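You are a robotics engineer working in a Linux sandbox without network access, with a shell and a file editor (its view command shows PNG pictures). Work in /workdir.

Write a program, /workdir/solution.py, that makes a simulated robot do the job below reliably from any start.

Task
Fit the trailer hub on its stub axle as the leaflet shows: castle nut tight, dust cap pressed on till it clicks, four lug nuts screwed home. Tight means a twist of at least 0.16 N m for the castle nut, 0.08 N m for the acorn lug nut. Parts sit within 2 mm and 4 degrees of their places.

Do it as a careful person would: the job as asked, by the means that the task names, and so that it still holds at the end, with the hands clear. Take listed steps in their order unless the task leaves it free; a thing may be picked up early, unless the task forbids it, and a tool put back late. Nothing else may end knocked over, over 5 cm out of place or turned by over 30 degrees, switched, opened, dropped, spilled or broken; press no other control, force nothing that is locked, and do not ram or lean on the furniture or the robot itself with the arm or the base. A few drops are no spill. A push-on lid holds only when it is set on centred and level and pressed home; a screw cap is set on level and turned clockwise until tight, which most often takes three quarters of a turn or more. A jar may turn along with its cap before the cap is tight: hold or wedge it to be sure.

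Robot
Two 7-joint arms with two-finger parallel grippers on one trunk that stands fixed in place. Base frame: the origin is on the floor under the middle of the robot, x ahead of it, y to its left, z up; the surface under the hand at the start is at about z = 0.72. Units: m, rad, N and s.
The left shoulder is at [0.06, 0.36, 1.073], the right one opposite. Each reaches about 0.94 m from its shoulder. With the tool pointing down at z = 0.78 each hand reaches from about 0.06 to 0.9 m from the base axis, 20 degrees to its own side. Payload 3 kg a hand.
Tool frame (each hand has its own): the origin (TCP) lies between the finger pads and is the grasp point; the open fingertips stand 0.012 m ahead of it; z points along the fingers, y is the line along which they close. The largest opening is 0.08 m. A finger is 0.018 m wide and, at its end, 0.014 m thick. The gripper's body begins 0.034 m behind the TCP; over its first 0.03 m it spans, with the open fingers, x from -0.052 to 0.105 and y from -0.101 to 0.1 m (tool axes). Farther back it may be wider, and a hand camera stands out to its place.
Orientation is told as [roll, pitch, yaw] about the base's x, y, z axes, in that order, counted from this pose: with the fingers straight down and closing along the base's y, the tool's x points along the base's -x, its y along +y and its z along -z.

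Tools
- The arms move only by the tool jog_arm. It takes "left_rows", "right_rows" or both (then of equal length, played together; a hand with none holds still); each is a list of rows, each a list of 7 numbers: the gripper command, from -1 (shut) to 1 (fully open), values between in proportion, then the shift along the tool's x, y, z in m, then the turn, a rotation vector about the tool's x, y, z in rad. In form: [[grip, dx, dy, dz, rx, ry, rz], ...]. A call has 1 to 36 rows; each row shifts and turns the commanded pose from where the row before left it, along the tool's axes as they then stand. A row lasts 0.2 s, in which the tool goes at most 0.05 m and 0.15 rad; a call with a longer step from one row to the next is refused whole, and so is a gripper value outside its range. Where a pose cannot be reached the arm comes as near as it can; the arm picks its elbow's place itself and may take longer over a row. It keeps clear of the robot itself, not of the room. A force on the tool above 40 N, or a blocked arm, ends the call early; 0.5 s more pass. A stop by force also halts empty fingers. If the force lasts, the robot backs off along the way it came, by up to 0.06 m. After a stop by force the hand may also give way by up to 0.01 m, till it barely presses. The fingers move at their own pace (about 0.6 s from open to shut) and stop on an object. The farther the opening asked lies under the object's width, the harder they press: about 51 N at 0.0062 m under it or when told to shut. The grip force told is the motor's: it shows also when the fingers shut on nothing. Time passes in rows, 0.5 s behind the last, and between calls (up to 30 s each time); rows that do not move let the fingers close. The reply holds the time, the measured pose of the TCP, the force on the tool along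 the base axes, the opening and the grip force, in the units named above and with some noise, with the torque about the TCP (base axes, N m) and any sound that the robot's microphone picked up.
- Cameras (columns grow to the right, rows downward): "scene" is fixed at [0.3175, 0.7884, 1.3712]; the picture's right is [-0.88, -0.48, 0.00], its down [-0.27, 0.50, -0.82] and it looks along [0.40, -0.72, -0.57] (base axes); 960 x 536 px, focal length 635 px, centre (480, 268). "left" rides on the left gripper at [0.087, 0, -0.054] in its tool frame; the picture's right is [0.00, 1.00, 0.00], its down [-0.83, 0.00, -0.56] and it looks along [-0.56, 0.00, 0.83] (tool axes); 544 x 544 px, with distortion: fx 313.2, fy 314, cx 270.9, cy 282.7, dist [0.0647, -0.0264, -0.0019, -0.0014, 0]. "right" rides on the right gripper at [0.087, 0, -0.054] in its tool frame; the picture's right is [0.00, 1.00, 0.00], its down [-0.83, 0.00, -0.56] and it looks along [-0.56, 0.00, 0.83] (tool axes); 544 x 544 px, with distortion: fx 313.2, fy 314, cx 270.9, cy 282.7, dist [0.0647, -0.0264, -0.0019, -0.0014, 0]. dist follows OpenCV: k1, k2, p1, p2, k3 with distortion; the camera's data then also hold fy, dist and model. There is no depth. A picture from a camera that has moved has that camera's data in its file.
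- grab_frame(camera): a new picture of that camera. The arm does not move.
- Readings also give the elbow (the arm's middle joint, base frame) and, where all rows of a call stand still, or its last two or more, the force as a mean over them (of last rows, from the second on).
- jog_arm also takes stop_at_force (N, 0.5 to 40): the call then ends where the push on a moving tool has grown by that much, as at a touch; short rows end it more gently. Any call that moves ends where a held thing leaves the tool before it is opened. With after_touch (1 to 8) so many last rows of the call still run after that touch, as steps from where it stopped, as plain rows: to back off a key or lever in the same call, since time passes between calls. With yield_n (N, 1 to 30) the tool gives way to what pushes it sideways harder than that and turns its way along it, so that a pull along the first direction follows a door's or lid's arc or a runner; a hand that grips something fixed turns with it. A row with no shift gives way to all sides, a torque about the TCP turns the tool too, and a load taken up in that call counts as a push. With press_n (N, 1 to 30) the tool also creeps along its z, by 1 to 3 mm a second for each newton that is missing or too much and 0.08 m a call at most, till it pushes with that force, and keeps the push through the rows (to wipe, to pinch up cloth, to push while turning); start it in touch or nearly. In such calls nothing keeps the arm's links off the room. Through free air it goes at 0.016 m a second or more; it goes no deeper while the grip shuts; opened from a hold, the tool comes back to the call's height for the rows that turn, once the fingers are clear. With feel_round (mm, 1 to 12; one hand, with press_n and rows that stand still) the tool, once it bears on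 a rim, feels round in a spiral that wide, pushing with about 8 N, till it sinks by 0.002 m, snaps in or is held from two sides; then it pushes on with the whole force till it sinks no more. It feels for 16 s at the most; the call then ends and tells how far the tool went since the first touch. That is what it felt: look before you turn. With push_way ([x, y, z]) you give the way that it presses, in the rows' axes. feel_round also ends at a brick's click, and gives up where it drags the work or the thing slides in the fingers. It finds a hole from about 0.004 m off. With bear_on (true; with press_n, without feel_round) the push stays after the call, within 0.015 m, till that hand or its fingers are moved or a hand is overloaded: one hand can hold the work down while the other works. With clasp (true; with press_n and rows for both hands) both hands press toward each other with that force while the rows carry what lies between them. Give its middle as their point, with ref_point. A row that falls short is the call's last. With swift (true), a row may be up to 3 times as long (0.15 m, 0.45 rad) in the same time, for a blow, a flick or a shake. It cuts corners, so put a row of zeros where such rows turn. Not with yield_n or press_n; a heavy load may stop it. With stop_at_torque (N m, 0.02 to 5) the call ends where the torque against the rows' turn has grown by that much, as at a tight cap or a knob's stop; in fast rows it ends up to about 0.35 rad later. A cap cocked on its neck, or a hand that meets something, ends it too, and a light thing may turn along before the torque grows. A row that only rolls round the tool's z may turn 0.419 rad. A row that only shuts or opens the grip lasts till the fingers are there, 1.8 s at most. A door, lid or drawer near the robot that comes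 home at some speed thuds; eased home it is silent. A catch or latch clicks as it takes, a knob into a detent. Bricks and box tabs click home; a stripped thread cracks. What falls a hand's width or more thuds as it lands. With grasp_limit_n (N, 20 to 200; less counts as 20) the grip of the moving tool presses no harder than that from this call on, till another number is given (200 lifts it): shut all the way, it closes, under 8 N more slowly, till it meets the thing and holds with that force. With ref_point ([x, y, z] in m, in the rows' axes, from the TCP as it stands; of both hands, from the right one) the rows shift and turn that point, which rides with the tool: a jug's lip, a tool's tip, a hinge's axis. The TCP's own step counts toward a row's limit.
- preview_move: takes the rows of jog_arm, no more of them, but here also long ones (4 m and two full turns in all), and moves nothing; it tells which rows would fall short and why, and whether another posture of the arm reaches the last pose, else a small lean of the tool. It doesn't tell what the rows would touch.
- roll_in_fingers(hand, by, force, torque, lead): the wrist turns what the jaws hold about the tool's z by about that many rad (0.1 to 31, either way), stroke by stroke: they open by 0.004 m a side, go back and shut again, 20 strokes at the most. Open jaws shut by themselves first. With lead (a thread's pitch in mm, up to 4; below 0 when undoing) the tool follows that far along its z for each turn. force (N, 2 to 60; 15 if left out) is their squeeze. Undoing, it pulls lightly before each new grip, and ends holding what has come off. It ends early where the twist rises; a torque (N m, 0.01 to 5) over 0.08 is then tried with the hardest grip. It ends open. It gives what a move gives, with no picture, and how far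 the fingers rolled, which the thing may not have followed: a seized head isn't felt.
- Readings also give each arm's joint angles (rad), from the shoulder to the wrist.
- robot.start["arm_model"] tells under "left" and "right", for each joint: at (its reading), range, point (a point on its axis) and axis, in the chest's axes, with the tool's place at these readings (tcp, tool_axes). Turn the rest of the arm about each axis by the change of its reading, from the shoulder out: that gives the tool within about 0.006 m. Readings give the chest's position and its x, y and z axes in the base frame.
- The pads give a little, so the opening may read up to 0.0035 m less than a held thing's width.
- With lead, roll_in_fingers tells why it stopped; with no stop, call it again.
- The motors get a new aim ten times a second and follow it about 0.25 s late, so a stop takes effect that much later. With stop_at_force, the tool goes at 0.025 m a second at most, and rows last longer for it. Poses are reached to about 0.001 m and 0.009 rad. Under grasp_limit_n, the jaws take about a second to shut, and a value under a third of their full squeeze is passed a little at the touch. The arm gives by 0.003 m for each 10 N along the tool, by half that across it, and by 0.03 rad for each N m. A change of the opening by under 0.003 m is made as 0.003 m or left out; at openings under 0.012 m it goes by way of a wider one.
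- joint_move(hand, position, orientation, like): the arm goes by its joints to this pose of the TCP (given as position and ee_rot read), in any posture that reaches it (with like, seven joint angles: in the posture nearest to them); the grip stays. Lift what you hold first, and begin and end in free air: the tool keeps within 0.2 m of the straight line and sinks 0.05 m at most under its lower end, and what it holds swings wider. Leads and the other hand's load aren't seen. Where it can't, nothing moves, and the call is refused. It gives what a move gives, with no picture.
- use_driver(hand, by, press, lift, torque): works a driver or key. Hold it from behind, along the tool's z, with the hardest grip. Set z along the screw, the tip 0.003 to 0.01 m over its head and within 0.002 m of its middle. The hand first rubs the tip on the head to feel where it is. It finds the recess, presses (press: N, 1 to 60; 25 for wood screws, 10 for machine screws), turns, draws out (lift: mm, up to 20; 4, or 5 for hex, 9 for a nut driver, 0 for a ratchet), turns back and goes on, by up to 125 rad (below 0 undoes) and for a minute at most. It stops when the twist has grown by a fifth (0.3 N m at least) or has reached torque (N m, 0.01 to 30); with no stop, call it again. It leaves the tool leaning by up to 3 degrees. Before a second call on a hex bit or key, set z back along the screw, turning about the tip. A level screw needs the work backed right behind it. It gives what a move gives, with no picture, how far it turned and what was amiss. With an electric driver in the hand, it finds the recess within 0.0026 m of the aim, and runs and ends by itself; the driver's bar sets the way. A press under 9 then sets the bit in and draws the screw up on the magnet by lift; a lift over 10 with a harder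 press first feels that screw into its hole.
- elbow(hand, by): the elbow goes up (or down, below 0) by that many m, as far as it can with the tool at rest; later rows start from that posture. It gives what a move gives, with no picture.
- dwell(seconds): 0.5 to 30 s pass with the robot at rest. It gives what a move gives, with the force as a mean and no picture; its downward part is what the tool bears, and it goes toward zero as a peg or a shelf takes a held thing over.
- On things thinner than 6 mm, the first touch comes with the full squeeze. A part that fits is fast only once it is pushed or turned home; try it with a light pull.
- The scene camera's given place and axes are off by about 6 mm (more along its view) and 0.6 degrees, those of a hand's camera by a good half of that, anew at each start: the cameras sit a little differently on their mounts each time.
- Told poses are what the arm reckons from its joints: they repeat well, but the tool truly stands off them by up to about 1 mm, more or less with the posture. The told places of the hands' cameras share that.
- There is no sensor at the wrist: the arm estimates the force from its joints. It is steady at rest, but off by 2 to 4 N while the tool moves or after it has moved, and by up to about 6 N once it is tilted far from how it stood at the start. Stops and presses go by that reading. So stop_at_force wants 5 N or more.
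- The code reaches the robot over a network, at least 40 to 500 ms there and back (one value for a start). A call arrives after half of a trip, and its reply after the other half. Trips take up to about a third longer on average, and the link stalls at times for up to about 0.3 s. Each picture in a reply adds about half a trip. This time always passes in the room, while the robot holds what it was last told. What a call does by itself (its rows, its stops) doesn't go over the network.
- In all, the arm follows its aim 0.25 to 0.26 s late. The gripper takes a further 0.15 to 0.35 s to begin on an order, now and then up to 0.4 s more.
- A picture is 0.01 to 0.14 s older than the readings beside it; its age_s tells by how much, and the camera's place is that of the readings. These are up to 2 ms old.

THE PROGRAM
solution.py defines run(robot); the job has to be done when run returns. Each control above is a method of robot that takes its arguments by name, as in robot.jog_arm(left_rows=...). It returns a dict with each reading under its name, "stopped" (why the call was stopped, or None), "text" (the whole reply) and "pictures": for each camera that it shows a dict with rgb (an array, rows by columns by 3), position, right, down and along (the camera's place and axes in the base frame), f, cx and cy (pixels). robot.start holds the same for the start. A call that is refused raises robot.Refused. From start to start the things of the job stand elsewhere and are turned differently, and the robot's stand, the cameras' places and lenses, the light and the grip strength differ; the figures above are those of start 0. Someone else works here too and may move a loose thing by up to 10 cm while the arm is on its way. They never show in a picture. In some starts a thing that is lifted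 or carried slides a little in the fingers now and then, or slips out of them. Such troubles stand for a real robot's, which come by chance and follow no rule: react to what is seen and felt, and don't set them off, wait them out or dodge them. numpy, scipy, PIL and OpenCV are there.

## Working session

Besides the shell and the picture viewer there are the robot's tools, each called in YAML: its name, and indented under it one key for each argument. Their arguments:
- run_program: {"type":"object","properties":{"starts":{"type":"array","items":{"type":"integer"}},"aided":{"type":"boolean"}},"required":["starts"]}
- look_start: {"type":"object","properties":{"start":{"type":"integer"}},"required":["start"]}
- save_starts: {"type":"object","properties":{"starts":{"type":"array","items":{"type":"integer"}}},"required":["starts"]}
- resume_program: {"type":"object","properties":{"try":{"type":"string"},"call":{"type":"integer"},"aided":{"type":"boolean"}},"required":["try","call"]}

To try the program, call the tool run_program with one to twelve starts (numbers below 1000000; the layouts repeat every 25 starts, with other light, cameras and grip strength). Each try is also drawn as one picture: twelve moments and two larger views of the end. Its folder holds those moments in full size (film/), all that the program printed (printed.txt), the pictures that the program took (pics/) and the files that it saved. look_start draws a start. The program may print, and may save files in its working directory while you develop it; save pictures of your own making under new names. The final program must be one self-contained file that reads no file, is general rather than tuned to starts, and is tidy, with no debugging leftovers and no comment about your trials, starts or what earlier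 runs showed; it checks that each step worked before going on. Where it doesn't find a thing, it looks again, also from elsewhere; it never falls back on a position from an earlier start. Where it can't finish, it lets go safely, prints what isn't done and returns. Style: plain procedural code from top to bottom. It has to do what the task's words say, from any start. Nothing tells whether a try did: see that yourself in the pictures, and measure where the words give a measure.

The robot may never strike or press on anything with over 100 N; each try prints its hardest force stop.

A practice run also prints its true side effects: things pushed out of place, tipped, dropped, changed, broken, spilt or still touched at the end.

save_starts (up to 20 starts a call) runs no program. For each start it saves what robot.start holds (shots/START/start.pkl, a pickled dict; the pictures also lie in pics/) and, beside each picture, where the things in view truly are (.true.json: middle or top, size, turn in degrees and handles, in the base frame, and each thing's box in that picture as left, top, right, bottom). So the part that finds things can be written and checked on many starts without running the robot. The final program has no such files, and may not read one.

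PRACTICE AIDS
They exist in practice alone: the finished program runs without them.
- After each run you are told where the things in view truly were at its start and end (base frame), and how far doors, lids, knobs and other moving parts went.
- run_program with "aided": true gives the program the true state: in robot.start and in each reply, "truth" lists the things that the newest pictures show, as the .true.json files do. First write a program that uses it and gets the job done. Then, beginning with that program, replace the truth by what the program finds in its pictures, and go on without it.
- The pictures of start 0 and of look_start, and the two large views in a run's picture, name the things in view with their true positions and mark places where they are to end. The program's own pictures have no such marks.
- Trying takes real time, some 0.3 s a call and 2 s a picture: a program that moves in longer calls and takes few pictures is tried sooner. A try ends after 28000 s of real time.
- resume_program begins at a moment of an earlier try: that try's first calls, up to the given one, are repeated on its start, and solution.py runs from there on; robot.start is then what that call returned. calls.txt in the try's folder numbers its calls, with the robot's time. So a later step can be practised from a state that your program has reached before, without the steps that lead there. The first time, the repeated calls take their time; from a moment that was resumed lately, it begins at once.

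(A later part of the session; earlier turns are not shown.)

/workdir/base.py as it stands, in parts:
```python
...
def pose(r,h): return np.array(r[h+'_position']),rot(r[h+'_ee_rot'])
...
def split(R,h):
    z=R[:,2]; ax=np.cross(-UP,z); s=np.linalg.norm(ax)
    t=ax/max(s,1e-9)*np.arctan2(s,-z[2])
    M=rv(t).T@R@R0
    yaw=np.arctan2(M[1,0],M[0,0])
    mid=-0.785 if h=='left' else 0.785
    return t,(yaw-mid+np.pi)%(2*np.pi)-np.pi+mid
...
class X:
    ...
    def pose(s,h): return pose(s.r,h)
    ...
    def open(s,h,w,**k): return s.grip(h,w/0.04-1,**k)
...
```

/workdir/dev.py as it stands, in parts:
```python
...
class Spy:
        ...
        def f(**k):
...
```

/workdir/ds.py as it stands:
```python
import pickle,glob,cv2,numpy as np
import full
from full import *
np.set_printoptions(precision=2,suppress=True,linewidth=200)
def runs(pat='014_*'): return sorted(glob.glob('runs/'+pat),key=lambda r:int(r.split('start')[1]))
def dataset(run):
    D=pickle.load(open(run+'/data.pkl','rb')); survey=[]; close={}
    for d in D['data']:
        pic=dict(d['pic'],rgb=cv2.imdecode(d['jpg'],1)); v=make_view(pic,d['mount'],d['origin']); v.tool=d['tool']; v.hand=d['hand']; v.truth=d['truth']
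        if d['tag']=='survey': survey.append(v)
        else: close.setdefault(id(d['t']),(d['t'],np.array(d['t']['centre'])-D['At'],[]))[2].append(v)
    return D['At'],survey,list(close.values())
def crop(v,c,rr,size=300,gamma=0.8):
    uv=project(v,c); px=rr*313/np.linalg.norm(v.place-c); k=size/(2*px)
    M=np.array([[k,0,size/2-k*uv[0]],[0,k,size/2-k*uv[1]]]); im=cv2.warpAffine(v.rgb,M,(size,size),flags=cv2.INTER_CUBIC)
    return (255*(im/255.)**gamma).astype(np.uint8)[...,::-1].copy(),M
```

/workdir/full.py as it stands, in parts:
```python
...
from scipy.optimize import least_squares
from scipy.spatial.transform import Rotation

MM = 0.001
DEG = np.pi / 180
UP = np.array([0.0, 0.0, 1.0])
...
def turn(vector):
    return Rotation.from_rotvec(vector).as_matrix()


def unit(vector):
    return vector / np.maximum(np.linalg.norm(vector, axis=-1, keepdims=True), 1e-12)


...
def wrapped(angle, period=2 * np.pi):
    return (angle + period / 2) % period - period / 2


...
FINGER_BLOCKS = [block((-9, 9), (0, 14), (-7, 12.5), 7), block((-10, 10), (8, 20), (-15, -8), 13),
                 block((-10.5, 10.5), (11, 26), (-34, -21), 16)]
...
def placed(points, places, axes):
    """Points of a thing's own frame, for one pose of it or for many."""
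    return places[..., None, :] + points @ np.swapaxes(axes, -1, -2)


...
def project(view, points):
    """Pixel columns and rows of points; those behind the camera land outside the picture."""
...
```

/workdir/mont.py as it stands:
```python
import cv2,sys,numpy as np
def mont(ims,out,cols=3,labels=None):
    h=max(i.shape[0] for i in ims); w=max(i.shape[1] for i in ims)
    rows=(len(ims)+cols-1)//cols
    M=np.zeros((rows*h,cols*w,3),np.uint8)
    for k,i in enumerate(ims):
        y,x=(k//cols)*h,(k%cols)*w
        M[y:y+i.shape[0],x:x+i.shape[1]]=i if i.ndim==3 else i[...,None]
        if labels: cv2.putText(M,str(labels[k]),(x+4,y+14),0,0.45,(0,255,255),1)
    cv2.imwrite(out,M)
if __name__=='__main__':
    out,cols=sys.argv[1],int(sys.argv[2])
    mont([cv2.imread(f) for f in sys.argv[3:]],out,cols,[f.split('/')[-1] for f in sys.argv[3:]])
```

View /workdir/v/a.png

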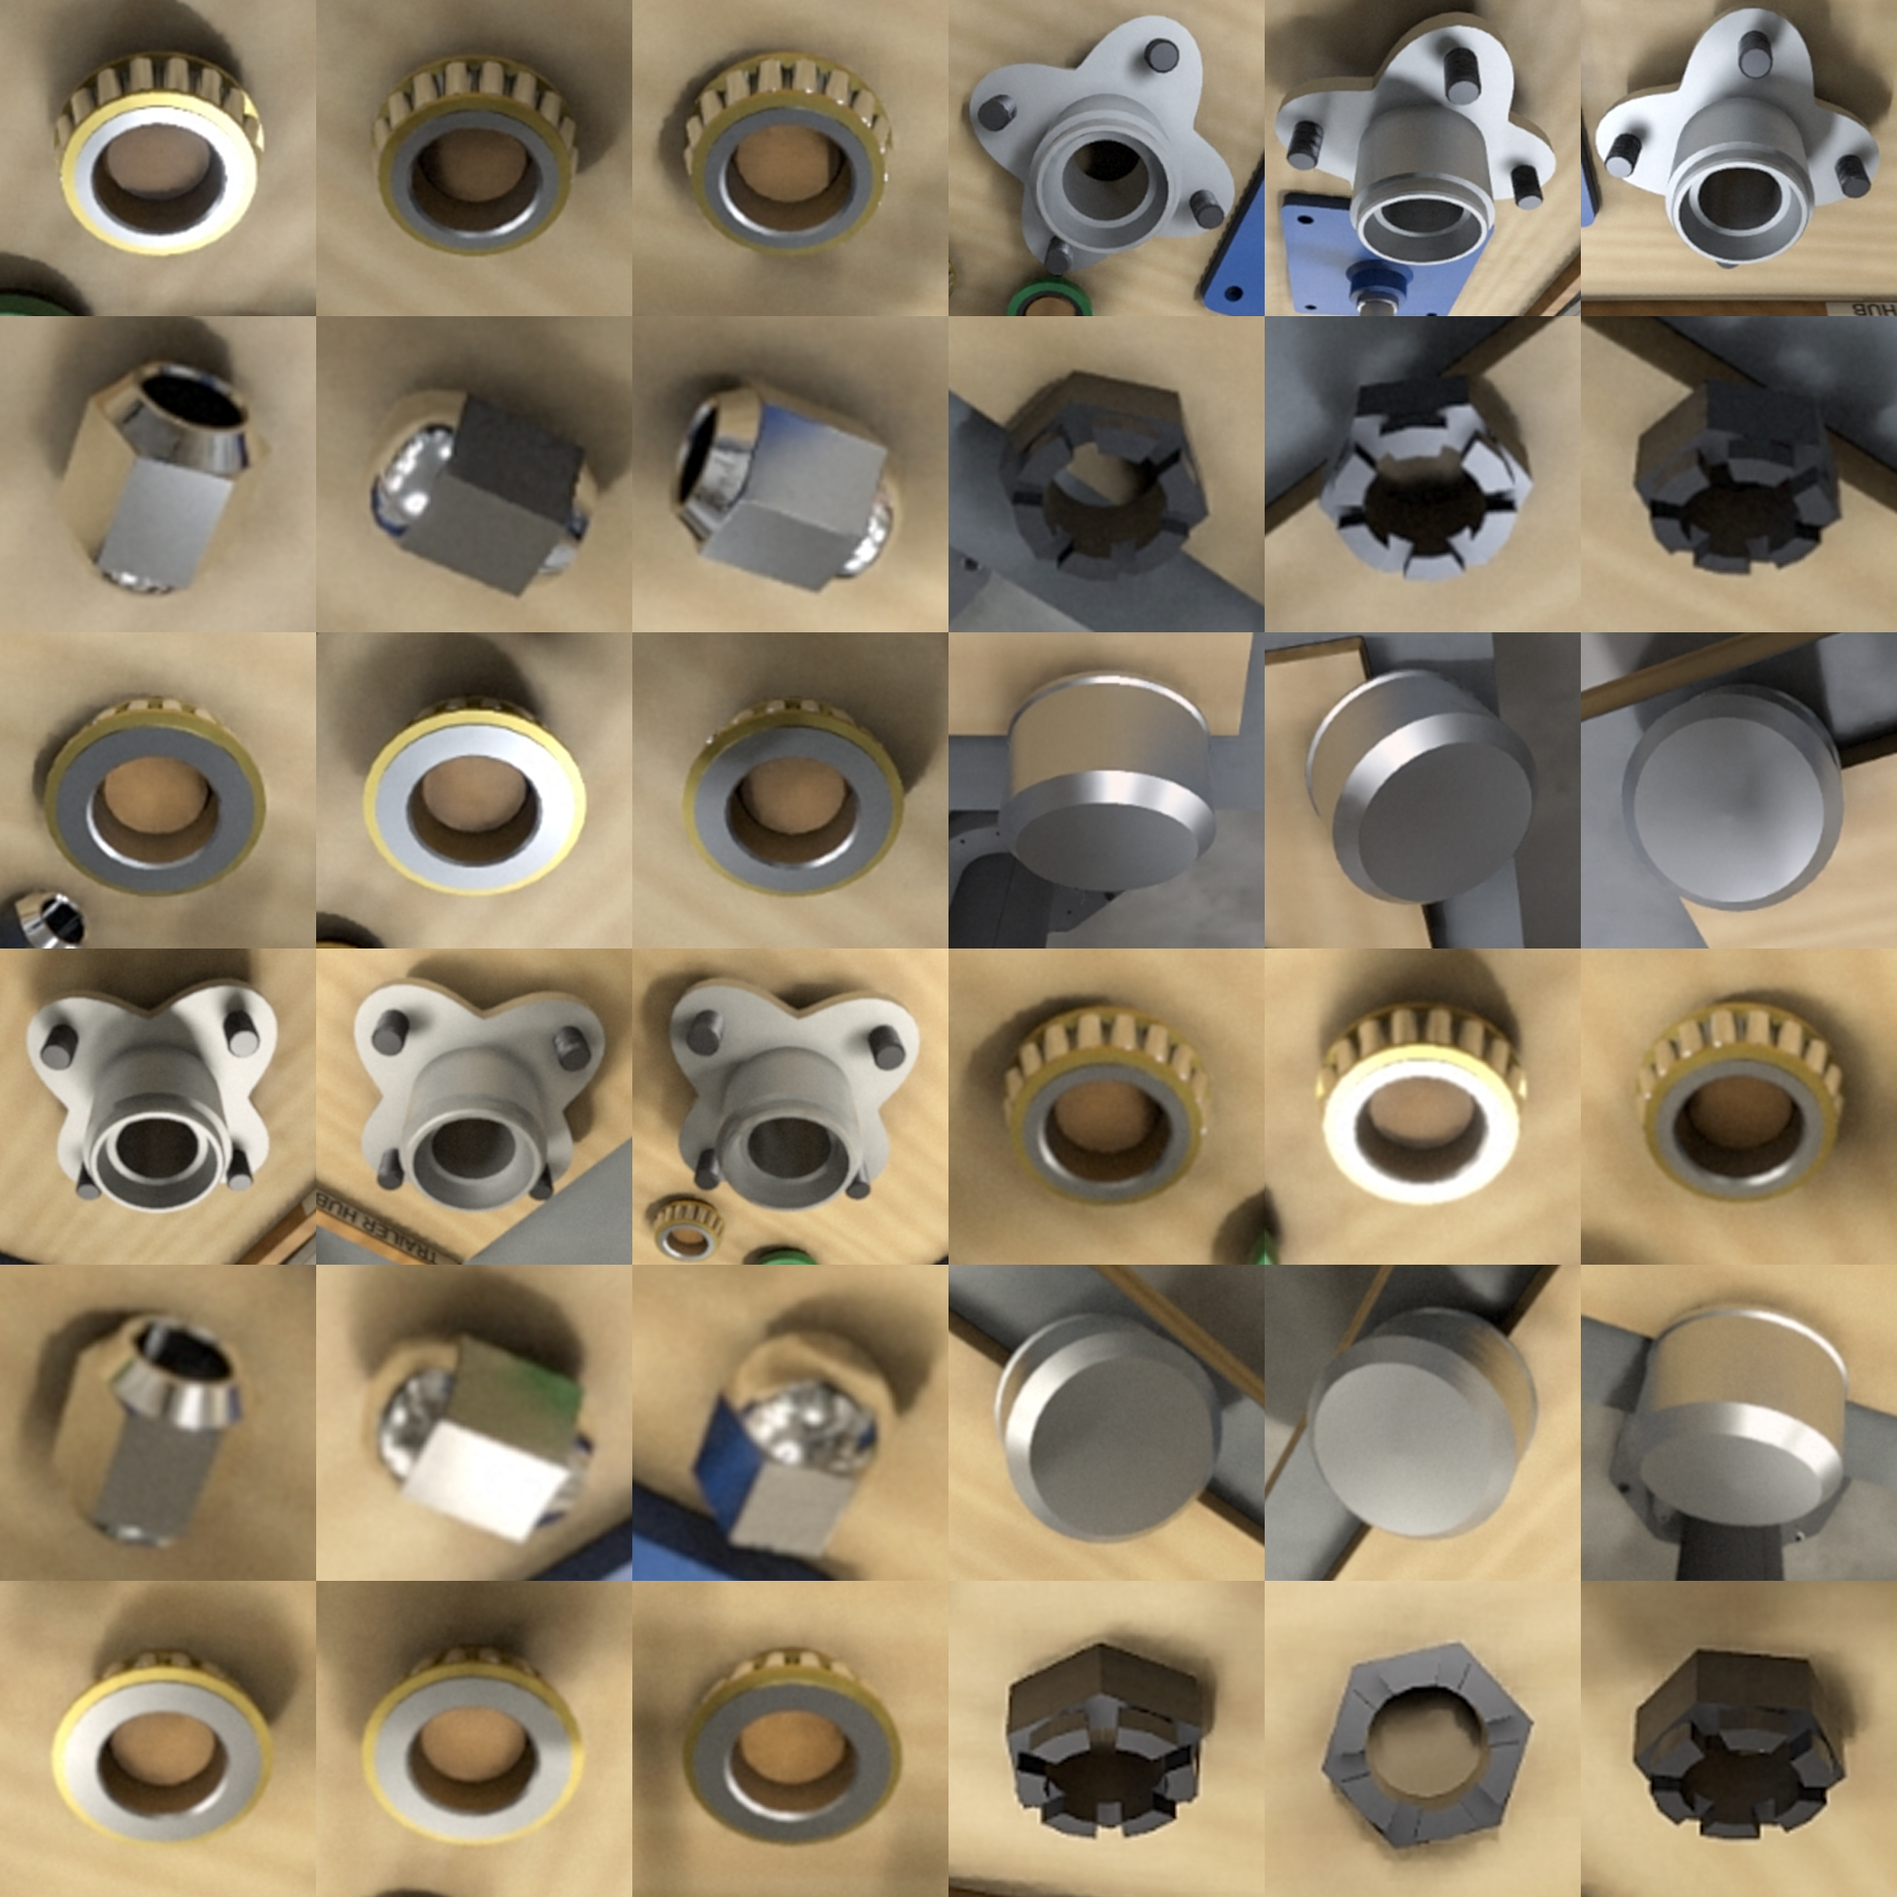

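```bash
cd /workdir; cat > src/e_shapes.py <<'E'


# ---------------------------------------------------------------- shapes of the parts

def loft(profile, middle=(0, 0), spin=0.0, squash=1.0, count=36):
    """Rings of points for a profile of (radius, height) or (radius, height, sides) in mm.

    The profile runs outward along the bottom, up the outside and back down the bore.
    """
    angles = np.arange(count) * 2 * np.pi / count
    rings = []
    for radius, height, *sides in profile:
        radii = radius / np.cos(wrapped(angles - np.pi / sides[0], 2 * np.pi / sides[0])) if sides else radius
        rings.append(np.stack([middle[0] + radii * np.cos(angles), middle[1] + squash * radii * np.sin(angles),
                               np.full(count, height)], -1))
    return np.array(rings) @ turn([0, 0, spin * DEG]).T * MM


def make_shape(lofts):
    """Edges and a voxel model of a solid. Each edge keeps the normals of the two faces that meet in it."""
    corners = np.concatenate([rings.reshape(-1, 3) for rings in lofts])
    radius = np.linalg.norm(corners, axis=1).max()
    cell = max(0.4 * MM, radius / 70)
    half = int(radius / cell) + 2
    voxels = np.zeros((2 * half,) * 3, np.uint8)
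    edges = []
    for rings in lofts:
        ahead, above = np.roll(rings, -1, 1), np.roll(rings, -1, 0)
        normals = unit(np.cross(np.roll(ahead, -1, 0) - rings, above - ahead))
        for ends, others, level in ((ahead, np.roll(normals, 1, 0), True), (above, np.roll(normals, 1, 1), False)):
            agreement = np.sum(normals * others, -1)
            sharp = (agreement < 0.93) | ((agreement > 0.99999) & level)
            edges.append(np.dstack([rings, ends, normals, others, sharp]).reshape(-1, 13))
        for layer, height in enumerate((np.arange(2 * half) - half + 0.5) * cell):
            cuts = [low + (high - low) * (height - low[0, 2]) / (high[0, 2] - low[0, 2])
                    for low, high in zip(rings, above) if (low[0, 2] < height) != (high[0, 2] < height)]
            outlines = [np.int32(16 * (cut[:, :2] / cell + half - 0.5)) for cut in cuts]
            voxels[layer] |= cv2.fillPoly(np.zeros_like(voxels[layer]), outlines, 1, shift=4) if cuts else 0
    edges = np.concatenate(edges)
    lengths = np.linalg.norm(edges[:, 3:6] - edges[:, :3], axis=1)
    pieces = np.ceil(lengths / (radius / 7)).astype(int) * (lengths > 0.2 * MM)
    shares = np.concatenate([(np.arange(count) + 0.5) / count for count in pieces if count])[:, None]
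    edges, lengths = np.repeat(edges, pieces, 0), np.repeat(lengths / np.maximum(pieces, 1), pieces)
    along = edges[:, 3:6] - edges[:, :3]
    return SimpleNamespace(points=edges[:, :3] + along * shares, steps=unit(along) * lengths[:, None],
                           normals=edges[:, 6:12].reshape(-1, 2, 3), sharp=edges[:, 12] > 0, corners=corners,
                           hull=corners[ConvexHull(corners).vertices], voxels=voxels, cell=cell, radius=radius)


# Each shape stands as it is fitted, with its middle at the origin.
CONE = [(13, -7), (20, -7), (20, -6.3), (22.5, -6.3), (22.5, -4.8), (19.5, 4.8), (19.5, 6.3), (17, 6.3), (17, 7), (13, 7)]
SHAPES = {
    "seal": make_shape([loft([(15.7, -3), (20, -3), (25, -3), (25, 3), (20, 3), (15.7, 3)])]),
    "inner bearing": make_shape([loft(CONE)]),
    "outer bearing": make_shape([loft([(radius, -height) for radius, height in CONE[::-1]])]),
    "washer": make_shape([loft([(9.8, -1.5), (19, -1.5), (19, 1.5), (9.8, 1.5)])]),
    "hub": make_shape([loft([(26, -38), (30, -38), (30, -14), (29, -4), (29, 29), (26, 32), (26, 38), (23.5, 38),
                             (20.5, 26), (16.5, 26), (16.5, -20), (26, -20)])]
                      + [loft([(1, -14), (65, -14), (65, -4), (1, -4)], spin=spin, squash=0.46, count=72)
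                         for spin in (45, 135)]
                      + [loft([(0, -4), (6, -4), (6, 14), (0, 14)], (50.8, 0), spin, count=18)
                         for spin in (45, 135, 225, 315)]),
    "castle nut": make_shape([loft([(9.5, -7.5), (15, -7.5, 6), (15, 2.5, 6), (9.5, 2.5)])]
                             + [loft([(0, 2.5), (3.2, 2.5), (3.2, 7.5), (0, 7.5)], (12, 0), spin, 1.6, 4)
                                for spin in range(30, 390, 60)]),
    "dust cap": make_shape([loft([(26.5, -17.5), (29, -17.5), (29, -15.5), (28, -15.5), (28, 12), (23, 17.5), (0, 17.5),
                                  (0, 16), (22, 16), (26.5, 11)])]),
    "lug nut": make_shape([loft([(6.5, -14), (7.5, -14), (10.5, -9), (10.5, -9, 6), (10.5, 8.5, 6), (9.5, 8.5),
                                 (8.8, 10.6), (6.7, 12.4), (3.6, 13.6), (0, 14), (0, 6), (6.5, 6)])]),
}
E
cat > src/f_fit.py <<'E'


# ---------------------------------------------------------------- fitting shapes to pictures

BLURS = (0.8, 1.7, 3.4)


def add_edges(view):
    """Give a view its thin edges, each with a strength and a direction, and the mask of what the fingers hide."""
    brightness = np.median(view.rgb[136:408, 136:408].max(2))
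    image = np.sqrt((cv2.GaussianBlur(view.rgb.astype(np.float32), (0, 0), 0.9) + 8) / (brightness + 8))
    slope_x, slope_y = (cv2.Sobel(image, cv2.CV_32F, *order, scale=1 / 8) for order in ((1, 0), (0, 1)))
    xx, yy, xy = ((a * b).mean(2) for a, b in ((slope_x, slope_x), (slope_y, slope_y), (slope_x, slope_y)))
    view.direction = 0.5 * np.arctan2(2 * xy, xx - yy)
    slope = np.sqrt(np.hypot(xx - yy, 2 * xy))
    rows, columns = np.indices(slope.shape, dtype=np.float32)
    sides = [cv2.remap(slope, columns + way * np.cos(view.direction), rows + way * np.sin(view.direction),
                       cv2.INTER_LINEAR, borderMode=cv2.BORDER_REPLICATE) for way in (-1, 1)]
    place, axes, width = view.tool
    view.open = np.ones(slope.shape, np.uint8)
    for points in FINGER_BLOCKS:
        for side in (1, -1):
            pixels = project(view, placed((points + [0, width / 2, 0]) * [1, side, 1], place, axes))
            cv2.fillConvexPoly(view.open, cv2.convexHull(np.int32(pixels)), 0)
    view.open[-14:] = 0
    view.strength = (slope >= np.maximum(*sides)) * slope ** 2 / (slope ** 2 + 0.014 ** 2) * view.open
    view.fields = {}


def edge_field(view, level):
    """The edges, blurred, as harmonics of their direction; a clear straight edge gives about 1000."""
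    if level not in view.fields:
        field = np.dstack([view.strength * wave(order * view.direction) for order in (2, 4) for wave in (np.cos, np.sin)])
        view.fields[level] = np.int16(cv2.GaussianBlur(field, (0, 0), BLURS[level]) * 2507 * BLURS[level])
    return view.fields[level]


def outline(shape, pose, view):
    """Points of the shape that show as edges in the view, their lengths in pixels and their harmonics."""
    rays = unit((view.place - pose[0]) @ pose[1] - shape.points)
    facing = np.einsum("nfk,nk->nf", shape.normals, rays) > 0
    chosen = np.flatnonzero(facing.any(1) & (shape.sharp | ~facing.all(1)))
    lifted = shape.points[chosen] + 1.5 * shape.cell * unit(shape.normals[chosen].sum(1))
    march = lifted[:, None] + rays[chosen, None] * (shape.radius * np.linspace(0.1, 1.3, 16) ** 2)[:, None]
    cells = np.clip(march / shape.cell + len(shape.voxels) / 2, 0, len(shape.voxels) - 1).astype(int)
    chosen = chosen[~shape.voxels[cells[..., 2], cells[..., 1], cells[..., 0]].any(1)]
    points = shape.points[chosen]
    pixels, ends = project(view, placed(np.array([points, points + shape.steps[chosen]]), *pose))
    inside = ((pixels > 3) & (pixels < np.array(view.open.shape[::-1]) - 4)).all(1)
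    inside[inside] = view.open[tuple(np.int32(pixels[inside, ::-1]).T)] > 0
    step = (ends - pixels)[inside]
    across = np.arctan2(step[:, 0], -step[:, 1])
    harmonics = np.stack([wave(order * across) for order in (2, 4) for wave in (np.cos, np.sin)], -1)
    return points[inside], np.linalg.norm(step, axis=1), harmonics / 2000


def support(shape, pose, views, level, places, axes):
    """How much of the shape's outline lies on edges of the pictures, for each of many poses near one.

    Gives the length in pixels that does, and the whole length.
    """
    found, whole = np.zeros(len(places)), 1e-9
    for view in views:
        points, lengths, harmonics = outline(shape, pose, view)
        if len(points):
            pixels = project(view, placed(points, places, axes)).astype(np.float32)
            values = cv2.remap(edge_field(view, level), pixels, None, cv2.INTER_LINEAR)
            found += np.clip(np.einsum("pnk,nk->pn", values, harmonics), -0.3, 1) @ lengths
            whole += lengths.sum()
    return found, whole


def refine(shape, pose, views, reach, swing, levels=(2, 2, 1, 1, 1, 0, 0, 0, 0), frame=np.eye(3)):
    """Move a pose onto the edges, by about reach along the frame's axes and about swing round them."""
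    chance = np.random.default_rng(0)
    spread = np.diag(np.r_[np.broadcast_to(reach, 3), np.broadcast_to(swing, 3)])
    mean, scatter, best = np.zeros(6), np.eye(6), pose

    def poses_of(steps):
        change = steps @ spread
        return pose[0] + change[..., :3] @ frame.T, turn(change[..., 3:] @ frame.T) @ pose[1]

    for level in levels:
        draws = chance.standard_normal((60, 6)) @ np.linalg.cholesky(scatter).T
        steps = mean + np.concatenate([draws, -draws])
        found, whole = support(shape, best, views, level, *poses_of(steps))
        elite = steps[np.argsort(-found / whole + 0.002 * np.sum(steps ** 2, 1))[:12]]
        scatter = 0.75 * (elite - mean).T @ (elite - mean) / len(elite) + 0.12 * scatter
        mean = elite.mean(0)
        best = poses_of(mean)
    found, whole = support(shape, best, views, levels[-1], best[0][None], best[1][None])
    return SimpleNamespace(pose=best, share=found[0] / whole, score=found[0] - 0.2 * whole, length=whole)
E
sed -i 's/^from scipy.spatial.transform import Rotation/from scipy.spatial import ConvexHull\nfrom scipy.spatial.transform import Rotation/' src/a_head.py
cat src/*.py > full.py; cat >> ds.py <<'E'
def kind(t):
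    n=t['name']
    if 'bearing' in n: return 'outer bearing' if t['tilt']>90 else 'inner bearing'
    return [k for k in SHAPES if k.split()[0] in n][0]
def guess(t,c):
    k=kind(t); y=t['yaw']*DEG; R=turn([0,0,y])
    if k=='lug nut': R=R@turn([t['tilt']*DEG,0,0])
    elif k in('castle nut','dust cap') and t['tilt']>3:
        d=np.array([-1.,0,0]) if -0.18-c[0]>-0.365-c[1] else np.array([0,-1.,0]); R=turn(np.cross(UP,d)*t['tilt']*DEG)@R
    return c,R
def draw(v,shape,pose,rr=None,size=300,col=(0,255,0)):
    im,M=crop(v,pose[0],rr or shape.radius*1.15,size)
    if not hasattr(v,'fields'): add_edges(v)
    for u in project(v,placed(outline(shape,pose,v)[0],*pose)):
        q=M@[u[0],u[1],1]; cv2.circle(im,(int(round(q[0])),int(round(q[1]))),1,col,-1)
    return im
E
cat > t8.py <<'E'
from ds import *
from mont import mont
import time,sys
ims=[]
for run in runs()[2:3]:
    At,S,C=dataset(run); seen=set()
    for t,c,V in C:
        k=kind(t); t0=time.time()
        for v in V: add_edges(v)
        t1=time.time(); g=guess(t,c); f=refine(SHAPES[k],g,V,1.5*MM,4*DEG)
        print(k,len(SHAPES[k].points),(f.pose[0]-c)*1000,'ang %.1f'%np.degrees(np.arccos(f.pose[1][:,2]@g[1][:,2])),'share %.2f score %.0f'%(f.share,f.score),'t %.2f %.2f'%(t1-t0,time.time()-t1))
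        if k in seen: continue
        seen.add(k)
        for v in V: ims.append(draw(v,SHAPES[k],f.pose,size=320))
mont(ims,'v/a.png',6)
cv2.imwrite('v/b.png',np.hstack([np.uint8(255*v.strength) for v in V]))
E
python t8.py
```

```text
Traceback (most recent call last):
  File "/workdir/t8.py", line 9, in <module>
    for v in V: add_edges(v)
                ~~~~~~~~~^^^
  File "/workdir/full.py", line 482, in add_edges
    slope_x, slope_y = (cv2.Sobel(image, cv2.CV_32F, *order, scale=1 / 8) for order in ((1, 0), (0, 1)))
    ^^^^^^^^^^^^^^^^
  File "/workdir/full.py", line 482, in <genexpr>
    slope_x, slope_y = (cv2.Sobel(image, cv2.CV_32F, *order, scale=1 / 8) for order in ((1, 0), (0, 1)))
                        ~~~~~~~~~^^^^^^^^^^^^^^^^^^^^^^^^^^^^^^^^^^^^^^^^
cv2.error: OpenCV(4.12.0) /io/opencv/modules/imgproc/src/filter.simd.hpp:3096: error: (-213:The function/feature is not implemented) Unsupported combination of buffer format (=22), and destination format (=21) in function 'getLinearColumnFilter'
```

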